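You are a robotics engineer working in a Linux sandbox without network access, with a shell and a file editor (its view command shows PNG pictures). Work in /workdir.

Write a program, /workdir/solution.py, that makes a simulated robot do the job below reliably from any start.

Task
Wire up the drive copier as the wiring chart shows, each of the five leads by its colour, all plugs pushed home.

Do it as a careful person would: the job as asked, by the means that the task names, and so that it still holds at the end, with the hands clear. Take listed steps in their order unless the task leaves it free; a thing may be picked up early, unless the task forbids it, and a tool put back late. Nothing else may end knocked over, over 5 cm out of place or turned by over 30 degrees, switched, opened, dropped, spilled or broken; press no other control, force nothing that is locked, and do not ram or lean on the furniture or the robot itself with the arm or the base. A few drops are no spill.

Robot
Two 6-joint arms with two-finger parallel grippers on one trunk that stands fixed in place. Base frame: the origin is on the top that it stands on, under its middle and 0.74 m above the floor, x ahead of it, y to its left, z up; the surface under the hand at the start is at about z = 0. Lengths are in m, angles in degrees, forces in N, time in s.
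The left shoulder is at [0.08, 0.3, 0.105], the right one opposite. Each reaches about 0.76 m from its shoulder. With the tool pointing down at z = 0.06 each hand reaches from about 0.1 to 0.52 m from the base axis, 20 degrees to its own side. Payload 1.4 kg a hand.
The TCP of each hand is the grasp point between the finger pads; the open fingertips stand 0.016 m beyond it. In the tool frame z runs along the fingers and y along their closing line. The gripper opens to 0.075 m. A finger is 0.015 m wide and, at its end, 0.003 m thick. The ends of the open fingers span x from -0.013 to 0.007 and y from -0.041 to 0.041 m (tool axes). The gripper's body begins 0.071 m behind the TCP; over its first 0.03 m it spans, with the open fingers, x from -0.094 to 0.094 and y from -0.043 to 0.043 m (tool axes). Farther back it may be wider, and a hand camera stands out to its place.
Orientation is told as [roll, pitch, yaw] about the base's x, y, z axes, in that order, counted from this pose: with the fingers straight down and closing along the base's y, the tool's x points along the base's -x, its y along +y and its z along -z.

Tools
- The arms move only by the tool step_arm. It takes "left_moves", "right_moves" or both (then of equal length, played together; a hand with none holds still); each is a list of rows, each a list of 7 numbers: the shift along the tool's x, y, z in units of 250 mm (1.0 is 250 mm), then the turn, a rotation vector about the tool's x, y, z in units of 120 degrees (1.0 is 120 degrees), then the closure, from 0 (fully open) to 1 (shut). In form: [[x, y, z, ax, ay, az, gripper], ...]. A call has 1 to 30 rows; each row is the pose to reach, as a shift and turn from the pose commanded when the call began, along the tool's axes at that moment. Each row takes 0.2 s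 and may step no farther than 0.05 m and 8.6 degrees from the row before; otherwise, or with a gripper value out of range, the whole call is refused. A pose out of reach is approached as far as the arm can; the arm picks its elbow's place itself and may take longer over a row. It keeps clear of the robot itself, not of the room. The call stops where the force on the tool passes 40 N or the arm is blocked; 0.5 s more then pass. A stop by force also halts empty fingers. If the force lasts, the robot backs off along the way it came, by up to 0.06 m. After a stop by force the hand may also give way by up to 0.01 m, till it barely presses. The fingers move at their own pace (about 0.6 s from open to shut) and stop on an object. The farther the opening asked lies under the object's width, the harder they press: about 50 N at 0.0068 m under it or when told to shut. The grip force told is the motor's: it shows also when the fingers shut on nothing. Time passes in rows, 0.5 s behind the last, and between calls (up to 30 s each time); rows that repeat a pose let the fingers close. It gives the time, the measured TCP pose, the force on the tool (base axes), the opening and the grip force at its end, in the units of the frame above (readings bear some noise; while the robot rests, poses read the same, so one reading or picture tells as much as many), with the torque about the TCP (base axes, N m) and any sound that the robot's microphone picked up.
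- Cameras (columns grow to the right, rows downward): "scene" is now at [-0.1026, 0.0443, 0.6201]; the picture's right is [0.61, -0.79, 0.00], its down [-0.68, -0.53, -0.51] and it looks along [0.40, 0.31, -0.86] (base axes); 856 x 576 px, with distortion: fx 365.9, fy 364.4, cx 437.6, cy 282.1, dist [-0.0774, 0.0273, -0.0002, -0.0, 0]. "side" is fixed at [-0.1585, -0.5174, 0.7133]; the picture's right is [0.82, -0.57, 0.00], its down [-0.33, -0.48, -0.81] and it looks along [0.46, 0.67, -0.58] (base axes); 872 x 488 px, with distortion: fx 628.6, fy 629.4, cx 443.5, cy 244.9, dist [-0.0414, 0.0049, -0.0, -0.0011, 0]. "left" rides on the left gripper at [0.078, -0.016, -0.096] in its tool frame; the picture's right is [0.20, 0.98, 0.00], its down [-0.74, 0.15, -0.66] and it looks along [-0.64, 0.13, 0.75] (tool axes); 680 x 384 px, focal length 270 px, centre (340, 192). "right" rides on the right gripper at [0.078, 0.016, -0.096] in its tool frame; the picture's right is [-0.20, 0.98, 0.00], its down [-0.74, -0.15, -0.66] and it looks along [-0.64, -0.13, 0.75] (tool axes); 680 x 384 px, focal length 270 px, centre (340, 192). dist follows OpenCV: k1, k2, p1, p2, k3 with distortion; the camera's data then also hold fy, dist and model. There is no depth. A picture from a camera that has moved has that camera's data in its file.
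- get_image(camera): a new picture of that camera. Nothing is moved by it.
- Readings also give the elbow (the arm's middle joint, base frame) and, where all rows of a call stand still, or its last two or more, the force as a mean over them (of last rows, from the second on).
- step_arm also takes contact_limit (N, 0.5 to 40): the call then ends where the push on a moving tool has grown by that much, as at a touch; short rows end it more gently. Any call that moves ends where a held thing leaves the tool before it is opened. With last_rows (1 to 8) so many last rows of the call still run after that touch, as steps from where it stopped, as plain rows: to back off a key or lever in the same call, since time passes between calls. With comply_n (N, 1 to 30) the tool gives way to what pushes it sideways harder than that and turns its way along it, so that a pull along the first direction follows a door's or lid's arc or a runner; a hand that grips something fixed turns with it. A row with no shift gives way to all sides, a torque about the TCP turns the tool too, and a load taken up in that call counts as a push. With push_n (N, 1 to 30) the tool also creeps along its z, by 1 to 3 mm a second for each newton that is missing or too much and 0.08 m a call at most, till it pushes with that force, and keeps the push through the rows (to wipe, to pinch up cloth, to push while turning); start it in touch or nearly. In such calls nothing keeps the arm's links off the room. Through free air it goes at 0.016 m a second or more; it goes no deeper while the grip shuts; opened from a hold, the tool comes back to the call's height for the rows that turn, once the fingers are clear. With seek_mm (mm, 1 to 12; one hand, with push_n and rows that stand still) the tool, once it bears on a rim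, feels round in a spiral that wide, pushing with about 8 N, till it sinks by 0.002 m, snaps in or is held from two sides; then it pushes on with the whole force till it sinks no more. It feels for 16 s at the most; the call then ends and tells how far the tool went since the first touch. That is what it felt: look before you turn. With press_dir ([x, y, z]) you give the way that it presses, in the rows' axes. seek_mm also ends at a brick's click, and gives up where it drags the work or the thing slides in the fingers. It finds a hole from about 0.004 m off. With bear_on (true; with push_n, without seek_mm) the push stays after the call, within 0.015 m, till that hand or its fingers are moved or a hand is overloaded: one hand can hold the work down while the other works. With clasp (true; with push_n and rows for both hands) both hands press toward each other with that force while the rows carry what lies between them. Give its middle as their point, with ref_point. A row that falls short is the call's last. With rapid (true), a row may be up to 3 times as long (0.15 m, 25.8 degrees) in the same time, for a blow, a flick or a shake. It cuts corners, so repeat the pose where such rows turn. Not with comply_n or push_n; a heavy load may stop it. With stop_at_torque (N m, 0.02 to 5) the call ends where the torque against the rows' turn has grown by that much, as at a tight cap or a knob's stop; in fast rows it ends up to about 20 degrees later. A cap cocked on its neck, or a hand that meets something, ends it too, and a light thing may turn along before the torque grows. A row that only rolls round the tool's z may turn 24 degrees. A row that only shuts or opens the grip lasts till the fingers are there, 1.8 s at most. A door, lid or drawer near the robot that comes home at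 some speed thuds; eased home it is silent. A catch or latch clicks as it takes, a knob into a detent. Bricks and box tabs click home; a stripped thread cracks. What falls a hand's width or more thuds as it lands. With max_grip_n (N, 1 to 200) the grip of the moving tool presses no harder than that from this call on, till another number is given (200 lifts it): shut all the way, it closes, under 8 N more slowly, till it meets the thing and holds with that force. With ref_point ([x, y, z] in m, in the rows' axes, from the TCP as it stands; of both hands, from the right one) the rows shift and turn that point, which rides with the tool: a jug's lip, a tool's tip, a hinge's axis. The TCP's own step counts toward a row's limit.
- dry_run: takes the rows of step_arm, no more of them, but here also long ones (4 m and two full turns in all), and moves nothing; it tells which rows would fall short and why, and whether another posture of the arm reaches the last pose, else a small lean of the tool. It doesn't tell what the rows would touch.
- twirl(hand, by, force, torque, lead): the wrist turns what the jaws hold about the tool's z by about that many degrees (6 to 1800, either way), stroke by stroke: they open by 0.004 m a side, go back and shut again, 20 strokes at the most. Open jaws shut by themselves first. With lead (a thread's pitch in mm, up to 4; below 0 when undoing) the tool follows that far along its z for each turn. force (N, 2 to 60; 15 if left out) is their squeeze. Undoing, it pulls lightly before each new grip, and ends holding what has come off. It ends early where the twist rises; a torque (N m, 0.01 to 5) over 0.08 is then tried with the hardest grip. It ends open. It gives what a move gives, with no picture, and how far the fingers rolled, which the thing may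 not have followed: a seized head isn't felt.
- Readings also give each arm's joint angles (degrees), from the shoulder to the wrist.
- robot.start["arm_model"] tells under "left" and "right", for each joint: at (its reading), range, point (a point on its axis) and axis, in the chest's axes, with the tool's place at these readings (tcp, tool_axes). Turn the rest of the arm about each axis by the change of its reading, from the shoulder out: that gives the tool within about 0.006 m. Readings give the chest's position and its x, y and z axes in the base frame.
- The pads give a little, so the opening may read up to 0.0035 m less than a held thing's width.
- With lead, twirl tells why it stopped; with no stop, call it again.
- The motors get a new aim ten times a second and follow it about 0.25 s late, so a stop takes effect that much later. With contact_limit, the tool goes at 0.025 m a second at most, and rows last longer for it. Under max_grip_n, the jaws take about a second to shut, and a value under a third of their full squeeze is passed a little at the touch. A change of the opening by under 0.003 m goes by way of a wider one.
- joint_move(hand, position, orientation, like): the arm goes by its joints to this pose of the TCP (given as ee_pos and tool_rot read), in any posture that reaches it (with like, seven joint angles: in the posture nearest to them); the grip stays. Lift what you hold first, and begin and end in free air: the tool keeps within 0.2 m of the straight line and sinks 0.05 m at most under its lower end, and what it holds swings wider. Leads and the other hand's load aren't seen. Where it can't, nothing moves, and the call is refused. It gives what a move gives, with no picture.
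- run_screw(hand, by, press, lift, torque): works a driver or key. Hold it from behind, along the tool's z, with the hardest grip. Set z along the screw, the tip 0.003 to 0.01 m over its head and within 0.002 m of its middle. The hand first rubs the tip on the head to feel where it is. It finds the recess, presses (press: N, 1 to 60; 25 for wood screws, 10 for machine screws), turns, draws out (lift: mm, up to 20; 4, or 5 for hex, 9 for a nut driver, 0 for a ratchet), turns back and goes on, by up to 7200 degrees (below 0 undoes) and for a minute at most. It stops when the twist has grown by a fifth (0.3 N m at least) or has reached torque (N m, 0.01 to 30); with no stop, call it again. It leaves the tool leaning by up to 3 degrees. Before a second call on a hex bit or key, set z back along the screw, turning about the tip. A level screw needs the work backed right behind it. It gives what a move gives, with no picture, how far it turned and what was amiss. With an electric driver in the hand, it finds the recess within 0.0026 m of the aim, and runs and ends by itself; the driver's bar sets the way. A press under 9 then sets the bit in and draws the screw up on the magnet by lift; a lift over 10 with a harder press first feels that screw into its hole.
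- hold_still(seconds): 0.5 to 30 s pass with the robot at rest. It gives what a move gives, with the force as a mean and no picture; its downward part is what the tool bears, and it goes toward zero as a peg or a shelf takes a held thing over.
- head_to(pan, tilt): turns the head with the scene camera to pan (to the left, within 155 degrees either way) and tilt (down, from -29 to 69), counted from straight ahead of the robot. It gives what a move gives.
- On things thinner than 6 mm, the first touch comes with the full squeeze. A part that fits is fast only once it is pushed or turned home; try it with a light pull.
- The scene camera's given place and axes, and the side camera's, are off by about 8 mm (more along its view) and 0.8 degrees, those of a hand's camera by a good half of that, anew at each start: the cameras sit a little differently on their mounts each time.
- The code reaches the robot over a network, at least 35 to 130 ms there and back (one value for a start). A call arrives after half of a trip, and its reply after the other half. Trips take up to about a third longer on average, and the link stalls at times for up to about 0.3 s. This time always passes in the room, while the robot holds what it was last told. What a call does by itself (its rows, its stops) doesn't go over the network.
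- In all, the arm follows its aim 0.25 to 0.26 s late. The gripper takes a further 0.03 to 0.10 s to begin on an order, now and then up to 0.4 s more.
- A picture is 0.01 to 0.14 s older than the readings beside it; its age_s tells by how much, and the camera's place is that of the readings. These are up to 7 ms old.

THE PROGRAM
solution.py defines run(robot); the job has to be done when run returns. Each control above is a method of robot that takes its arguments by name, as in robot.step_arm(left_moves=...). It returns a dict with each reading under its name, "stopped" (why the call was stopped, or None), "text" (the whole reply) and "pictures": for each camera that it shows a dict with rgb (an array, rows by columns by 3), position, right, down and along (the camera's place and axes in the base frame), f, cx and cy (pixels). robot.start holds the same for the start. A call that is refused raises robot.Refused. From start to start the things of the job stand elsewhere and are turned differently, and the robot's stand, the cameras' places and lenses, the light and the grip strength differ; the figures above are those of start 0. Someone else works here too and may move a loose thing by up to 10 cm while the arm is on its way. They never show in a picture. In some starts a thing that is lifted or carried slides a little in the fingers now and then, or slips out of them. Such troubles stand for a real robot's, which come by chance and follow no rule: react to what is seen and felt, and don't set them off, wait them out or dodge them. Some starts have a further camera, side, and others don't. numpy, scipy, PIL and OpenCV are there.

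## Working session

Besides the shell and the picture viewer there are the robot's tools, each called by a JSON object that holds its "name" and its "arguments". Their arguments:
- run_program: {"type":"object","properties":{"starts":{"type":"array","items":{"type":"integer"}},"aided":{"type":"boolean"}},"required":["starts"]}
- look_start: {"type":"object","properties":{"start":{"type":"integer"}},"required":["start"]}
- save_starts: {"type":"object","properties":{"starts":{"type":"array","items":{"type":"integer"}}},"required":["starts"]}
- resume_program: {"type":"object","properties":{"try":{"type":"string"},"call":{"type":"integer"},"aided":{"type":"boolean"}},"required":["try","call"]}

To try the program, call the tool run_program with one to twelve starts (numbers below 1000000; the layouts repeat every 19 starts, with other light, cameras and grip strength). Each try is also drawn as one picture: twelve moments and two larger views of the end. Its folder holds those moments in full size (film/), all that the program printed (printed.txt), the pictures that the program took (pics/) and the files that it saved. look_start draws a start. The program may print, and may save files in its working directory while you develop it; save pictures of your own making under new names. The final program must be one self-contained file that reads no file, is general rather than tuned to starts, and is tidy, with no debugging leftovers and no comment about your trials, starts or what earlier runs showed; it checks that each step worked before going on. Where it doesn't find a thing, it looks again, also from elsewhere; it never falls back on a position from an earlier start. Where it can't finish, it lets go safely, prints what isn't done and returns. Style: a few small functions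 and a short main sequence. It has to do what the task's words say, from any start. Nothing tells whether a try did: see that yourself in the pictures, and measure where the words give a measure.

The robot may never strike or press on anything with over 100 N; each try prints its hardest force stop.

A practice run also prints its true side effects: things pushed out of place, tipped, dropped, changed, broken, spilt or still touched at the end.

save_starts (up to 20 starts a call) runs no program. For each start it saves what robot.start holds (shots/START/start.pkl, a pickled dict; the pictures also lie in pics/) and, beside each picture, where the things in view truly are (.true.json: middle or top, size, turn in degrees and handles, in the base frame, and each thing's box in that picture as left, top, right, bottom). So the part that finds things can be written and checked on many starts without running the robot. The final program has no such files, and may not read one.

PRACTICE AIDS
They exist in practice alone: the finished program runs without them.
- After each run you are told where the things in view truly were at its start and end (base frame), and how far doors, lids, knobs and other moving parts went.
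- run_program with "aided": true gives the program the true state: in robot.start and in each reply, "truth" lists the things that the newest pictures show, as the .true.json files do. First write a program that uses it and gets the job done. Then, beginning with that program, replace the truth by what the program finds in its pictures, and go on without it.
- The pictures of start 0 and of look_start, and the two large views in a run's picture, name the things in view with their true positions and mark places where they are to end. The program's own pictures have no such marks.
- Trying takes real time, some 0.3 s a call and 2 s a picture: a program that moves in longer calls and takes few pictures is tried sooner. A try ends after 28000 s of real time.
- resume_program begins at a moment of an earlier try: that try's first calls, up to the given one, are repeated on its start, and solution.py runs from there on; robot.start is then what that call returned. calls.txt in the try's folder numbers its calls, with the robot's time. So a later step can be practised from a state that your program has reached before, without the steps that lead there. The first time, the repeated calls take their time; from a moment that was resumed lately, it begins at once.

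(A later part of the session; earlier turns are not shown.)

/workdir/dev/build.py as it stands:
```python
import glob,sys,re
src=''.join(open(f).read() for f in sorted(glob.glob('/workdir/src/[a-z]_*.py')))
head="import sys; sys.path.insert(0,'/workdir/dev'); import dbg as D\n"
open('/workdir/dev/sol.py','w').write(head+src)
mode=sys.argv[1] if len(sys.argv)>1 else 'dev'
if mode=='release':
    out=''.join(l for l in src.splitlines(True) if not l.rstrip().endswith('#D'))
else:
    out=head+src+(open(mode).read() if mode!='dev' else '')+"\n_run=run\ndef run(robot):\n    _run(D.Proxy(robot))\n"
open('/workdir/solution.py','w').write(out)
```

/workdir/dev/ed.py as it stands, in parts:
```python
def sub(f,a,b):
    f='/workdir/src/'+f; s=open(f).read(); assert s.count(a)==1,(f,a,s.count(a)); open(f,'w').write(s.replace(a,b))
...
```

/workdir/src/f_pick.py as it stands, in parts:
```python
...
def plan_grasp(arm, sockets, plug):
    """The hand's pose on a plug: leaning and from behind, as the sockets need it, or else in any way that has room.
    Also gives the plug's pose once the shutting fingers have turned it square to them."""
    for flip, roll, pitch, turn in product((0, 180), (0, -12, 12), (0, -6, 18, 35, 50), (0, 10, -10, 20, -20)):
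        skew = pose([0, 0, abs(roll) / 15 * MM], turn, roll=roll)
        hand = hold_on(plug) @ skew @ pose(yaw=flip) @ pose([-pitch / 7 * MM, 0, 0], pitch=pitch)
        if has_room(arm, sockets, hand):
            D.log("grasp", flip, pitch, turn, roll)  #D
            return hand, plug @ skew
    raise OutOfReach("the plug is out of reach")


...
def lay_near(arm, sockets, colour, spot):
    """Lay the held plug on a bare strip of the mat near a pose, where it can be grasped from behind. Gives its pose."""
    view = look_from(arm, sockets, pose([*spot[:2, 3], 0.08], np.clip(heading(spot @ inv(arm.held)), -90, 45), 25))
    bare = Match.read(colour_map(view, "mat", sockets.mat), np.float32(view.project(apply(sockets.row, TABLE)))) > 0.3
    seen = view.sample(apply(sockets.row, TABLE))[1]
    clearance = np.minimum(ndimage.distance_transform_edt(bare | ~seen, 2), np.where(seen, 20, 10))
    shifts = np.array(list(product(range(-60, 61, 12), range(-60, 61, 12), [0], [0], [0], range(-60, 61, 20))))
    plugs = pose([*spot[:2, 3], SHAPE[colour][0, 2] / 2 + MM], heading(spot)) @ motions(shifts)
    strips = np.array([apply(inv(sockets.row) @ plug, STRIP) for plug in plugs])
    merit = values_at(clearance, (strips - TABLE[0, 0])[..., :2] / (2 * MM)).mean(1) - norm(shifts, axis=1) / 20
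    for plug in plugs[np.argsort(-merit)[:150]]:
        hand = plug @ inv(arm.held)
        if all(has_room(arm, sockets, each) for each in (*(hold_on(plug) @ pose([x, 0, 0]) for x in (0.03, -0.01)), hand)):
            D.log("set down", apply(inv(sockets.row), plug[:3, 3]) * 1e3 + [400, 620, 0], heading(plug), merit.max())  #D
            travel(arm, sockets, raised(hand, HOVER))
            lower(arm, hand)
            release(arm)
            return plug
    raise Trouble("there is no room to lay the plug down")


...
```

```bash
cd /workdir && python3 dev/sum.py '02[6-9]*' 3 | cut -c1-200; for r in runs/02[6-9]_*; do s=${r##*start}; echo "L$((s%19)): $(awk '/=====/{cur=$5; next} /grasp 0 0 0 0/{next} /\] grasp/{printf "%s:%s,%s,%s,%s ", cur, $5,$6,$7,$8}' $r/log.txt)"; done | sort -V
```

```text
026_start20 509s c498  |3:GapH |4:GapH |1:GapH |2:GDGapH |5:GapH |0:G! |0:GapH |8:GD |9:GapH |7:GaaaapH |6:GaapH |8:GapH [0,-1,0,0,0,0,0,0,0,0]
   c282 v52 ['stopped in row 8 (left hand): the held thing left the tool; the commanded p']
   0 c282 v52 stopped in row 8 (left hand): the held thing left the tool; the commanded pose is now the 
026_start25 486s c461  |3:GapH |4:GapH |1:GaapH |2:GDGaphpH |5:GaapapH |0:GaapH |8:GD |9:GapH |7:GapH |6:GapH |8:GapH [-1,0,0,0,0,0,0,0,0,0]
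026_start29 479s c387  |3:GapH |4:GapH |1:GapH |2:GaapH |5:GaaapH |0:GaaapH |8:GD |9:GapH |7:GaapH |6:GapH |8:GaapapH [0,0,0,0,0,0,0,0,0,0]
026_start31 505s c413  |3:GaapH |4:GapH |1:GapH |2:GapH |0:GapapH |5:GDGaaaapH |8:GD |9:GapH |7:GapH |6:G! |6:GapH |8:GapH [0,0,0,0,0,0,0,0,0,0]
   c323 v74 ['stopped in row 9 (left hand): the held thing left the tool; the commanded p']
   6 c323 v74 stopped in row 9 (left hand): the held thing left the tool; the commanded pose is now the 
026_start38 420s c365  |3:GapH |4:GapH |1:GaapH |2:GapH |5:GapH |0:GapH |8:GD |9:GapH |7:GapH |6:GapH |8:GapH [0,0,0,0,0,0,0,0,0,0]
026_start39 480s c472  |3:GaaapH |4:GapH |1:GapH |2:GDGapH |5:GapH |0:! |0:GapH |8:GD |9:GapH |7:GapH |6:GapH |8:GapH [0,0,0,0,0,0,0,0,0,0]
   0 c272 v52 something holds the hand back
026_start43 501s c429  |3:GDGapH |4:GapH |1:GaaaaapH |2:GapH |5:GaaapH |0:GaphpH |8:GD |9:GapH |7:GapH |6:GapH |8:GapH [-1,0,0,0,0,0,0,0,0,0]
026_start46 445s c395  |3:GaapH |4:GaaapH |0:GaapH |5:GDGapapH |1:GapH |2:GapH |8:GD |9:GapH |7:GaapH |6:GaapH |8:GapH [0,0,0,0,0,0,0,0,0,0]
027_start37 441s c381  |3:GapH |4:GapH |1:GapH |2:GapH |5:GaapH |0:GapH |8:GD |9:GapH |7:GapH |6:GapH |8:GapH [0,0,0,0,0,0,0,0,0,0]
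   c160 v42 NOTE berth 0.015
027_start40 468s c399  |3:GapH |4:GaaapH |1:GaaphpaaphpaapH |2:GapH |5:GaapH |0:GaapH |8:GD |9:GaapH |7:GaaapH |6:GaapapH |8:GapH [0,0,0,0,0,0,0,0,0,0]
027_start41 448s c398  |3:GapH |4:GapH |1:GaapH |2:GapH |0:GaapH |5:GDGapH |8:GD |9:GaaphpapH |7:GapH |6:GapH |8:GapH [0,0,0,0,0,0,0,0,0,0]
027_start42 444s c400  |3:GaapH |4:GapH |1:GapH |2:GDGapH |5:GapapH |0:GapH |8:GD |9:GapH |7:GapH |6:GaapH |8:GapH [0,0,0,0,0,0,0,0,0,0]
027_start45 454s c384  |3:GapH |4:GapH |1:GapH |2:GapH |5:GaapapH |0:GapH |8:GD |9:GapH |7:GaapH |6:GapH |8:GapapH [0,0,0,0,0,0,0,0,0,0]
027_start47 626s c577  |3:GapH |4:GapH |1:GapH |2:GapH |5:! |5:! |5:! |5:! |5:! |0:GapH |8:GD |9:GaapapH |7:GaapH |6:GapH |8:GapH |5:GD! |5:GapapH [0,0,0,0,0,0,0,0,0,0]
   c165 v43 NOTE berth 0.015
   c166 v43 ["row 15 (row 15: the arm would meet the robot's body; short by 0.007 m and 9"]
   5 c166 v43 out of reach
   ... 13 more
027_start49 433s c379  |3:GaapH |4:GapH |1:GapH |2:GapH |5:GaapH |0:GaaapH |8:GD |9:GaapH |7:GapH |6:GapH |8:GaapH [0,0,0,0,0,0,0,0,0,0]
027_start51 478s c401  |1:GapH |2:GapapH |3:GapH |4:GaapH |0:GaapH |5:GDGapH |8:GD |9:GapH |7:GapH |6:GapH |8:GapH [0,0,0,0,0,0,0,0,0,0]
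   c325 v75 NOTE berth 0.015
027_start52 443s c372  |3:GapH |4:GapH |1:GapH |2:GapH |5:GapH |0:GapH |8:GD |9:GapH |7:GapH |6:GapH |8:GapH [0,0,0,0,0,0,0,0,0,0]
027_start53 439s c383  |3:GapH |4:GapH |1:GapH |2:GapH |5:GaapH |0:GaaapH |8:GD |9:GapH |7:GaapH |6:GapH |8:GapapH [0,0,0,0,0,0,0,0,0,0]
027_start54 425s c369  |3:GapH |4:GapH |1:GapH |2:GapH |5:GapH |0:GapH |8:GD |9:GapH |7:GapH |6:GapH |8:GapH [0,0,0,0,0,0,0,0,0,0]
027_start55 454s c387  |3:GapH |4:GaapH |1:GaaapH |2:! |2:GapH |5:GaapH |0:GapH |8:GD |9:GapH |7:GapH |6:GapH |8:GapH [0,0,0,0,0,0,0,0,0,0]
   2 c143 v36 the plug is out of reach
028_start47 449s c400  |3:GaaapH |4:GapH |5:GaapapH |0:GapH |1:GapH |2:GapH |8:GD |9:GapH |7:GaaapH |6:GapH |8:GapH [0,0,0,0,0,0,0,0,0,0]
028_start57 474s c389  |3:GapH |4:GaapH |5:GapH |0:GaaaphpapH |1:GaapH |2:GaapaaapH |8:GD |9:GaapH |7:GaapH |6:GapH |8:GapH [0,0,0,0,0,0,0,0,0,0]
028_start58 599s c527  |3:GapH |4:GaapH |1:GapH |2:! |5:GapH |0:GapH |8:GD |9:GaapH |7:GapH |6:GaapH |8:GapH |2:! |2:! [0,0,'out',0,0,0,0,0,0,0]
   2 c174 v53 no loose black plug is in sight
   2 c428 v115 no loose black plug is in sight
   2 c494 v137 no loose black plug is in sight
   >> Not done: the black plug is not home in socket 3 from the left.
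028_start65 464s c450  |3:GapH |4:GaapH |1:GaphpapH |2:GapH |0:GapH |5:! |5:GDGapH |8:GD |9:GaapH |7:GapH |6:GaapH |8:GapH [0,0,0,0,0,0,0,0,0,0]
   5 c221 v52 the plug is out of reach
028_start74 416s c368  |3:GapH |4:GapH |5:GaapH |0:GapH |1:GapH |2:GapH |8:GD |9:GapH |7:GapH |6:GaapH |8:GapH [0,0,0,0,0,0,0,0,0,0]
   c288 v70 NOTE berth 0.015
028_start77 635s c533  |3:GapH |4:GaaapapH |1:GaaapH |2:! |5:GapH |0:GapH |8:GD |9:GapH |7:GapH |6:GapH |8:GapH |2:! |2:! [0,0,'out',0,0,0,0,0,0,0]
   2 c183 v55 no loose black plug is in sight
   2 c434 v116 no loose black plug is in sight
   2 c500 v138 no loose black plug is in sight
   >> Not done: the black plug is not home in socket 3 from the left.
029_start58 433s c428  |3:GapH |4:GapH |5:GapH |0:GDGapH |1:GapH |2:GapH |8:GD |9:GapH |7:GapH |6:GapH |8:GapH [0,0,0,0,0,0,0,0,0,0]
029_start61 488s c409  |3:GapH |4:GaapH |1:GaapH |2:GDGapH |5:GaapH |0:GaphpaphpaphpapH |8:GD |9:GapH |7:GapH |6:GapH |8:GaapH [-1,0,0,0,0,0,0,0,0,0]
029_start65 467s c458  |3:GapH |4:GaapH |1:GaapH |2:GapH |0:GapH |5:GDGaapapH |8:GD |9:GapH |7:GaapH |6:GaapH |8:GaapH [-1,0,0,0,0,0,0,0,0,0]
029_start77 467s c434  |3:GapH |4:GapH |5:GapH |0:GDGaphpH |1:GapH |2:GapH |8:GD |9:GaapH |7:GapH |6:GapH |8:GapH [0,0,0,0,0,0,0,0,0,0]
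L0: 3:0,0,0, 3:0,0,0, 4:0,0,0, 4:0,0,0, 1:0,0,0, 1:0,0,0, 2:0,0,20, 2:0,0,20, 5:0,0,0, 5:0,0,0, 0:0,0,0, 0:0,0,0, 8:0,0,0, 8:0,0,0, 9:0,0,0, 9:0,0,0, 7:0,0,0, 7:0,0,0, 6:0,0,0, 6:0,0,0, 8:0,0,0, 8:0,0,0, 
L0: 3:0,0,0, 3:0,0,0, 4:0,0,0, 4:0,0,0, 5:0,0,0, 5:0,0,0, 0:0,0,0, 0:0,0,0, 1:0,0,0, 1:0,0,0, 2:0,0,20, 2:0,0,20, 8:0,0,0, 8:0,0,0, 9:0,0,0, 9:0,0,0, 7:0,0,0, 7:0,0,0, 6:0,0,0, 6:0,0,0, 8:0,0,0, 8:0,0,0, 
L1: 0:0,18,0,0 0:0,18,0,0 2:0,0,20,-12 2:0,0,20,-12 
L1: 0:0,18,0,0 0:0,18,0,0 2:0,18,0,-12 2:0,0,20,-12 
L1: 3:0,0,0, 3:0,0,0, 4:0,0,0, 4:0,0,0, 1:0,0,0, 1:0,0,0, 2:180,35,-20, 2:180,35,-20, 2:0,50,20, 2:0,0,0, 5:0,0,0, 5:0,0,0, 0:0,0,0, 0:0,0,0, 0:0,0,0, 0:0,0,0, 8:0,0,0, 8:0,0,0, 9:0,0,0, 9:0,0,0, 7:0,0,0, 7:0,0,0, 6:0,0,0, 6:0,0,0, 8:0,0,0, 8:0,0,0, 
L1: 3:0,0,0, 3:0,0,0, 4:0,0,0, 4:0,0,0, 1:0,0,0, 1:0,0,0, 2:180,35,-20, 2:180,35,-20, 2:0,50,20, 2:0,0,0, 5:0,0,0, 5:0,0,0, 0:0,0,0, 0:0,0,0, 0:0,0,0, 0:0,0,0, 8:0,0,0, 8:0,0,0, 9:0,0,0, 9:0,0,0, 7:0,0,0, 7:0,0,0, 6:0,0,0, 6:0,0,0, 8:0,0,0, 8:0,0,0, 
L1: 3:0,0,0, 3:0,0,0, 4:0,0,0, 4:0,0,0, 1:0,0,0, 1:0,0,0, 5:0,0,0, 5:0,0,0, 0:0,0,0, 0:0,0,0, 8:0,0,0, 8:0,0,0, 9:0,0,0, 9:0,0,0, 7:0,0,0, 7:0,0,0, 6:0,0,0, 6:0,0,0, 8:0,0,0, 8:0,0,0, 
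L1: 3:0,0,0, 3:0,0,0, 4:0,0,0, 4:0,0,0, 1:0,0,0, 1:0,0,0, 5:0,0,0, 5:0,0,0, 0:0,0,0, 0:0,0,0, 8:0,0,0, 8:0,0,0, 9:0,0,0, 9:0,0,0, 7:0,0,0, 7:0,0,0, 6:0,0,0, 6:0,0,0, 8:0,0,0, 8:0,0,0, 
L2: 3:0,0,0, 3:0,0,0, 4:0,0,0, 4:0,0,0, 1:0,0,0, 1:0,0,0, 2:0,0,0, 2:0,0,0, 5:0,0,-10, 5:0,0,0, 0:0,0,0, 0:0,0,0, 8:0,0,0, 8:0,0,0, 9:0,0,0, 9:0,0,0, 7:0,0,0, 7:0,0,0, 6:0,0,0, 6:0,0,0, 8:0,0,0, 8:0,0,0, 
L3: 3:0,0,0, 3:0,0,0, 4:0,0,0, 4:0,0,0, 1:0,0,0, 1:0,0,0, 2:0,0,0, 2:0,0,0, 0:0,0,0, 0:0,0,0, 5:0,18,10, 5:0,18,0, 5:0,0,0, 5:0,0,0, 8:0,0,0, 8:0,0,0, 9:0,0,0, 9:0,0,0, 7:0,0,0, 7:0,0,0, 6:0,0,0, 6:0,0,0, 8:0,0,0, 8:0,0,0, 
L4: 3:0,0,-10,0 3:0,0,-10,0 2:0,18,10,0 2:0,18,0,0 
L4: 3:0,0,-10, 3:0,0,-10, 4:0,0,0, 4:0,0,0, 1:0,0,0, 1:0,0,0, 2:0,35,10, 2:0,18,0, 2:0,0,0, 2:0,0,0, 5:0,0,0, 5:0,0,0, 0:0,0,10, 0:0,0,10, 8:0,0,0, 8:0,0,0, 9:0,0,0, 9:0,0,0, 7:0,0,0, 7:0,0,0, 6:0,0,0, 6:0,0,0, 8:0,0,0, 8:0,0,0, 
L5: 3:0,18,-20, 3:0,18,-20, 3:0,0,0, 3:0,0,0, 3:0,0,0, 4:0,0,0, 4:0,0,0, 1:0,0,0, 1:0,0,0, 2:0,0,0, 2:0,0,0, 5:0,18,-10, 5:0,0,-10, 0:0,0,0, 0:0,0,0, 8:0,0,0, 8:0,0,0, 9:0,0,20, 9:0,0,20, 7:0,0,0, 7:0,0,0, 6:0,0,0, 6:0,0,0, 8:0,0,0, 8:0,0,0, 
L6: 3:0,0,0, 3:0,0,0, 4:0,0,0, 4:0,0,0, 1:0,0,0, 1:0,0,0, 2:0,0,-10, 2:180,0,-10, 2:180,0,-10, 2:0,0,0, 2:0,0,0, 2:0,0,0, 5:0,0,-20, 5:0,0,0, 0:0,0,0, 0:0,0,0, 8:0,0,0, 8:0,0,0, 9:0,0,0, 9:0,0,0, 7:0,0,0, 7:0,0,0, 6:0,0,0, 6:0,0,0, 8:0,0,0, 8:0,0,0, 
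L7: 3:0,0,0, 3:0,0,0, 4:0,0,0, 4:0,0,0, 1:0,0,0, 1:0,0,0, 2:0,0,0, 2:0,0,0, 5:0,0,0, 5:0,0,0, 0:0,0,0, 0:0,0,0, 8:0,0,0, 8:0,0,0, 9:0,0,0, 9:0,0,0, 7:0,0,0, 7:0,0,0, 6:0,0,0, 6:0,0,0, 8:0,0,0, 8:0,0,0, 
L8: 2:0,0,-10,0 2:0,50,20,-12 5:0,18,20,0 5:0,18,0,-12 5:0,0,20,0 5:0,0,20,0 
L8: 3:0,0,0, 3:0,0,0, 4:0,0,0, 4:0,0,0, 0:0,0,0, 0:0,0,0, 5:0,18,10, 5:0,18,10, 5:0,0,0, 5:0,0,0, 1:0,0,0, 1:0,0,0, 2:0,0,10, 2:0,0,10, 8:0,0,0, 8:0,0,0, 9:0,0,0, 9:0,0,0, 7:0,0,0, 7:0,0,0, 6:0,0,0, 6:0,0,0, 8:0,0,0, 8:0,0,0, 
L8: 3:0,0,0, 3:0,0,0, 4:0,0,0, 4:0,0,0, 1:0,0,0, 1:0,0,0, 2:0,0,0, 2:0,0,0, 0:0,0,0, 0:0,0,0, 5:0,18,20, 5:0,18,20, 5:0,50,20, 5:0,0,0, 5:0,0,0, 8:0,0,0, 8:0,0,0, 9:0,0,0, 9:0,0,0, 7:0,0,0, 7:0,0,0, 6:0,0,0, 6:0,0,0, 8:0,0,0, 8:0,0,0, 
L9: 3:0,0,0, 3:0,0,0, 4:0,0,0, 4:0,0,0, 1:0,0,0, 1:0,0,0, 2:0,0,0, 2:0,0,0, 5:0,0,-20, 5:0,0,-20, 5:0,0,-20, 5:0,0,-20, 5:0,0,-20, 0:0,0,0, 0:0,0,0, 8:0,0,0, 8:0,0,0, 9:0,0,0, 9:0,0,10, 7:0,0,0, 7:0,0,0, 6:0,0,0, 6:0,0,0, 8:0,0,0, 8:0,0,0, 5:0,18,0, 5:0,18,0, 5:0,0,0, 5:0,0,0, 5:0,0,0, 
L9: 3:0,0,0, 3:0,0,0, 4:0,0,0, 4:0,0,0, 5:0,18,-20, 5:0,0,-10, 0:0,0,0, 0:0,0,0, 1:0,0,0, 1:0,0,0, 2:0,0,0, 2:0,0,0, 8:0,0,0, 8:0,0,0, 9:0,0,10, 9:0,0,10, 7:0,0,0, 7:0,0,0, 6:0,0,0, 6:0,0,0, 8:0,0,0, 8:0,0,0, 
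L10: 3:0,0,0, 3:0,0,0, 4:0,0,0, 4:0,0,0, 1:0,0,0, 1:0,0,0, 2:0,0,0, 2:0,0,0, 5:0,0,-20, 5:0,0,0, 0:0,0,0, 0:0,0,0, 8:0,0,0, 8:0,0,0, 9:0,0,0, 9:0,0,0, 7:0,0,0, 7:0,0,0, 6:0,0,0, 6:0,0,0, 8:0,0,0, 8:0,0,0, 
L11: 3:0,0,0, 3:0,0,0, 4:0,0,0, 4:0,0,0, 1:0,0,0, 1:0,0,0, 2:0,0,0, 2:0,0,0, 5:0,0,-10, 5:0,0,-10, 0:0,0,0, 0:0,0,0, 8:0,0,0, 8:0,0,0, 9:0,0,10, 9:0,0,10, 7:0,0,0, 7:0,0,0, 6:0,0,0, 6:0,0,0, 8:0,0,0, 8:0,0,0, 
L12: 3:0,0,0, 3:0,0,0, 4:0,0,0, 4:0,0,0, 1:0,0,0, 1:0,0,0, 2:0,0,0, 2:0,0,0, 0:0,0,0, 0:0,0,0, 5:0,18,0, 5:0,18,0, 5:0,0,0, 5:0,0,0, 8:0,0,0, 8:0,0,0, 9:0,0,10, 9:0,0,10, 7:0,0,0, 7:0,0,0, 6:0,0,0, 6:0,0,0, 6:0,0,0, 6:0,0,0, 8:0,0,0, 8:0,0,0, 
L13: 1:0,0,0, 1:0,0,0, 2:0,0,0, 2:0,0,0, 3:0,0,0, 3:0,0,0, 4:0,0,0, 4:0,0,0, 0:0,0,0, 0:0,0,0, 5:0,18,10, 5:0,18,10, 5:0,0,0, 5:0,0,0, 8:0,0,0, 8:0,0,0, 9:0,0,0, 9:0,0,0, 7:0,0,0, 7:0,0,0, 6:0,0,0, 6:0,0,0, 8:0,0,0, 8:0,0,0, 
L14: 3:0,0,0, 3:0,0,0, 4:0,0,0, 4:0,0,0, 1:0,0,0, 1:0,0,0, 2:0,0,10, 2:0,0,0, 5:0,0,-10, 5:0,0,-20, 0:0,0,0, 0:0,0,0, 8:0,0,0, 8:0,0,0, 9:0,0,0, 9:0,0,0, 7:0,0,0, 7:0,0,0, 6:0,0,0, 6:0,0,0, 8:0,0,0, 8:0,0,0, 
L15: 3:0,0,0, 3:0,0,0, 4:0,0,0, 4:0,0,0, 1:0,0,0, 1:0,0,0, 2:0,0,0, 2:0,0,0, 5:0,0,-10, 5:0,0,0, 0:0,0,20, 0:0,0,20, 8:0,0,0, 8:0,0,0, 9:0,0,0, 9:0,0,0, 7:0,0,0, 7:0,0,0, 6:0,0,0, 6:0,0,0, 8:0,0,0, 8:0,0,0, 
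L16: 3:0,0,-10, 3:0,0,-10, 4:0,0,0, 4:0,0,0, 1:0,0,0, 1:0,0,0, 2:0,0,0, 2:0,0,0, 5:0,0,0, 5:0,0,0, 0:0,0,0, 0:0,0,0, 8:0,0,0, 8:0,0,0, 9:0,0,0, 9:0,0,0, 7:0,0,0, 7:0,0,0, 6:0,0,0, 6:0,0,0, 8:0,0,0, 8:0,0,0, 
L17: 3:0,0,0, 3:0,0,0, 4:0,0,0, 4:0,0,0, 1:0,0,0, 1:0,0,0, 2:0,0,0, 2:0,0,0, 5:0,0,0, 5:0,0,0, 0:0,0,0, 0:0,0,0, 8:0,0,0, 8:0,0,0, 9:0,0,0, 9:0,0,0, 7:0,0,0, 7:0,0,0, 6:0,0,0, 6:0,0,0, 8:0,0,0, 8:0,0,0, 
L17: 3:0,0,0, 3:0,0,0, 4:0,0,0, 4:0,0,0, 5:0,0,0, 5:0,0,0, 0:0,0,0, 0:0,0,0, 1:0,0,0, 1:0,0,0, 2:0,0,0, 2:0,0,0, 8:0,0,0, 8:0,0,0, 9:0,0,0, 9:0,0,0, 7:0,0,0, 7:0,0,0, 6:0,0,0, 6:0,0,0, 8:0,0,0, 8:0,0,0, 
L18: 3:0,0,0, 3:0,0,0, 4:0,0,0, 4:0,0,0, 1:0,0,0, 1:0,0,0, 2:0,0,0, 2:0,0,0, 5:0,0,-20, 5:0,0,0, 0:0,0,0, 0:0,0,0, 8:0,0,0, 8:0,0,0, 9:0,0,0, 9:0,0,0, 7:0,0,0, 7:0,0,0, 6:0,0,0, 6:0,0,0, 8:0,0,0, 8:0,0,0, 
```

```bash
cd /workdir && cat > dev/pz.py <<'E'
import sys,cv2,numpy as np
run=sys.argv[1]; cols=int(sys.argv[2]); ims=[]
for n in sys.argv[3:]:
    im=cv2.imread(f'/workdir/runs/{run}/pics/{int(n):03d}_left.png')[::-1,::-1][164:384,200:460]
    im=np.uint8((im/255.)**.75*255)
    im=cv2.resize(im,None,fx=1.7,fy=1.7,interpolation=cv2.INTER_CUBIC)
    cv2.putText(im,n,(4,16),0,.55,(255,255,255),2); ims.append(im)
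while len(ims)%cols: ims.append(ims[0]*0)
cv2.imwrite('/workdir/view/a.png',np.vstack([np.hstack(ims[i:i+cols]) for i in range(0,len(ims),cols)]))
E
python3 dev/pz.py 031_start1905 3 74 89 100 106 117 120 141 147 156
```

```text
(no output)
```

View /workdir/view/a.png

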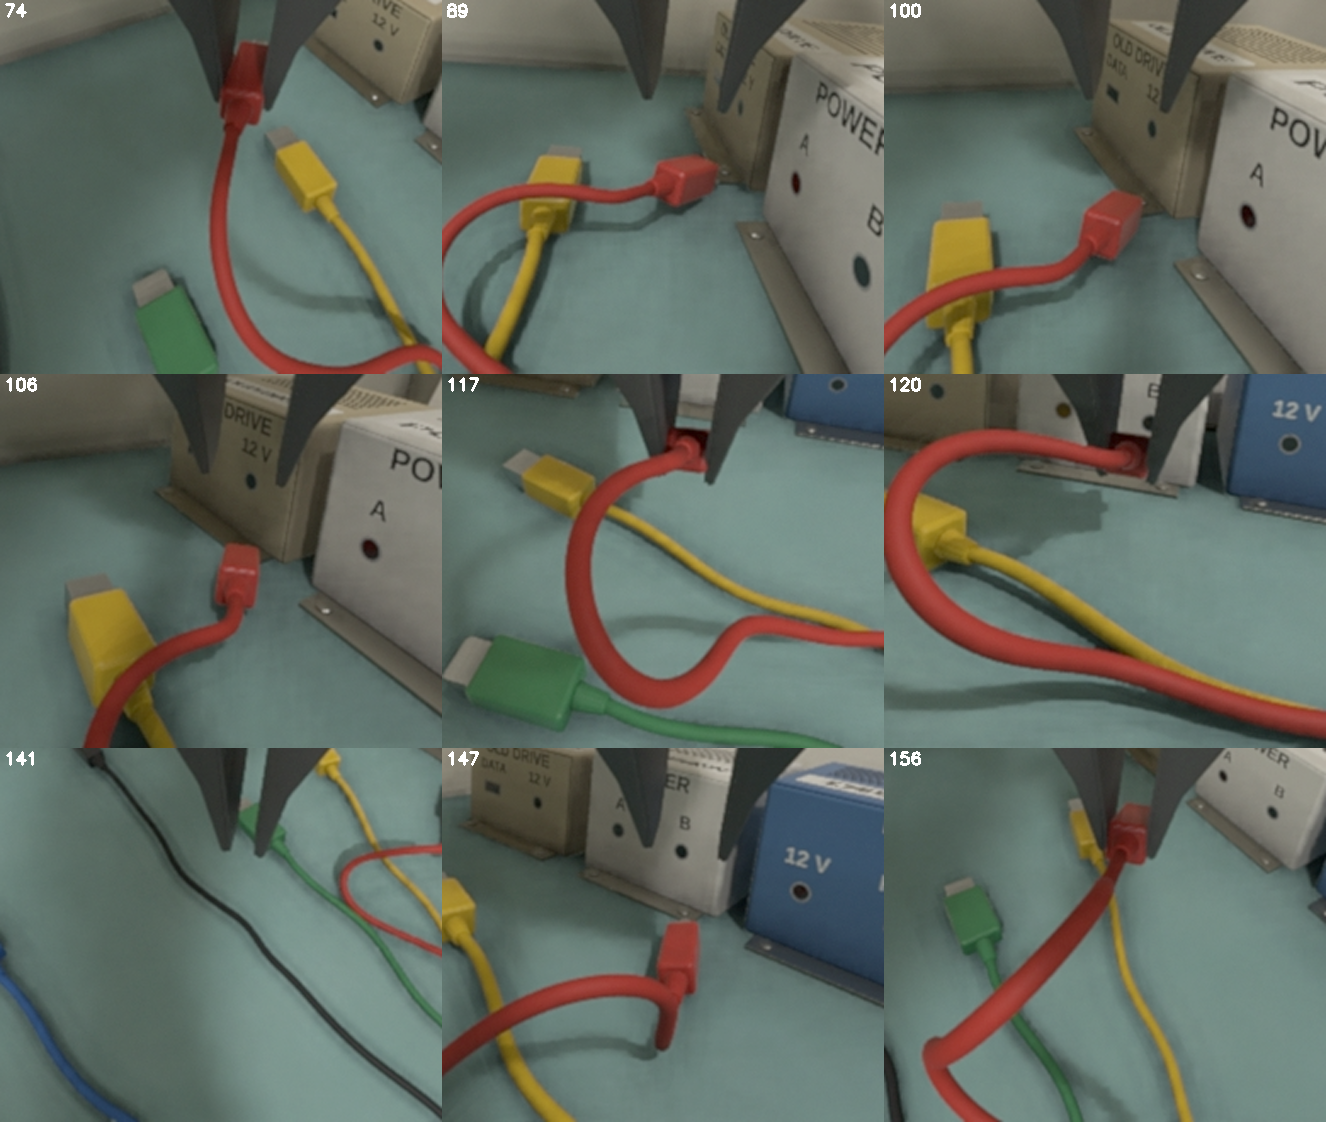

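```bash
cd /workdir/dev && python3 - <<'E'
from ed import *
sub('f_pick.py','''    for flip, roll, pitch, turn in product((0, 180), (0, -12, 12), (0, -6, 18, 35, 50), (0, 10, -10, 20, -20)):
''','''    ways = product((0, 180), (0, -12, 12), (0, -6, 18, 35, 50), (0, 10, -10, 20, -20))
    for flip, roll, pitch, turn in sorted(ways, key=lambda way: (way[0], way[2] > 0)):
''')
sub('f_pick.py','''    for plug in plugs[np.argsort(-merit)[:150]]:
''','''    ranked = plugs[np.argsort(-merit)]
    for plug in (*ranked[:100], *ranked[100::3]):
''')
E
cd .. && cat dev/ed.py && python3 dev/build.py dev && git -C /workdir status 2>/dev/null | head -1; grep -n "ranked" src/f_pick.py
```

```text
def sub(f,a,b):
    f='/workdir/src/'+f; s=open(f).read(); assert s.count(a)==1,(f,a,s.count(a)); open(f,'w').write(s.replace(a,b))
def rep(f,a,b,new):
    f='/workdir/src/'+f; s=open(f).read(); i=s.index(a); j=s.index(b,i) if b else len(s); open(f,'w').write(s[:i]+new+s[j:])
122:    ranked = plugs[np.argsort(-merit)]
123:    for plug in (*ranked[:100], *ranked[100::3]):
```

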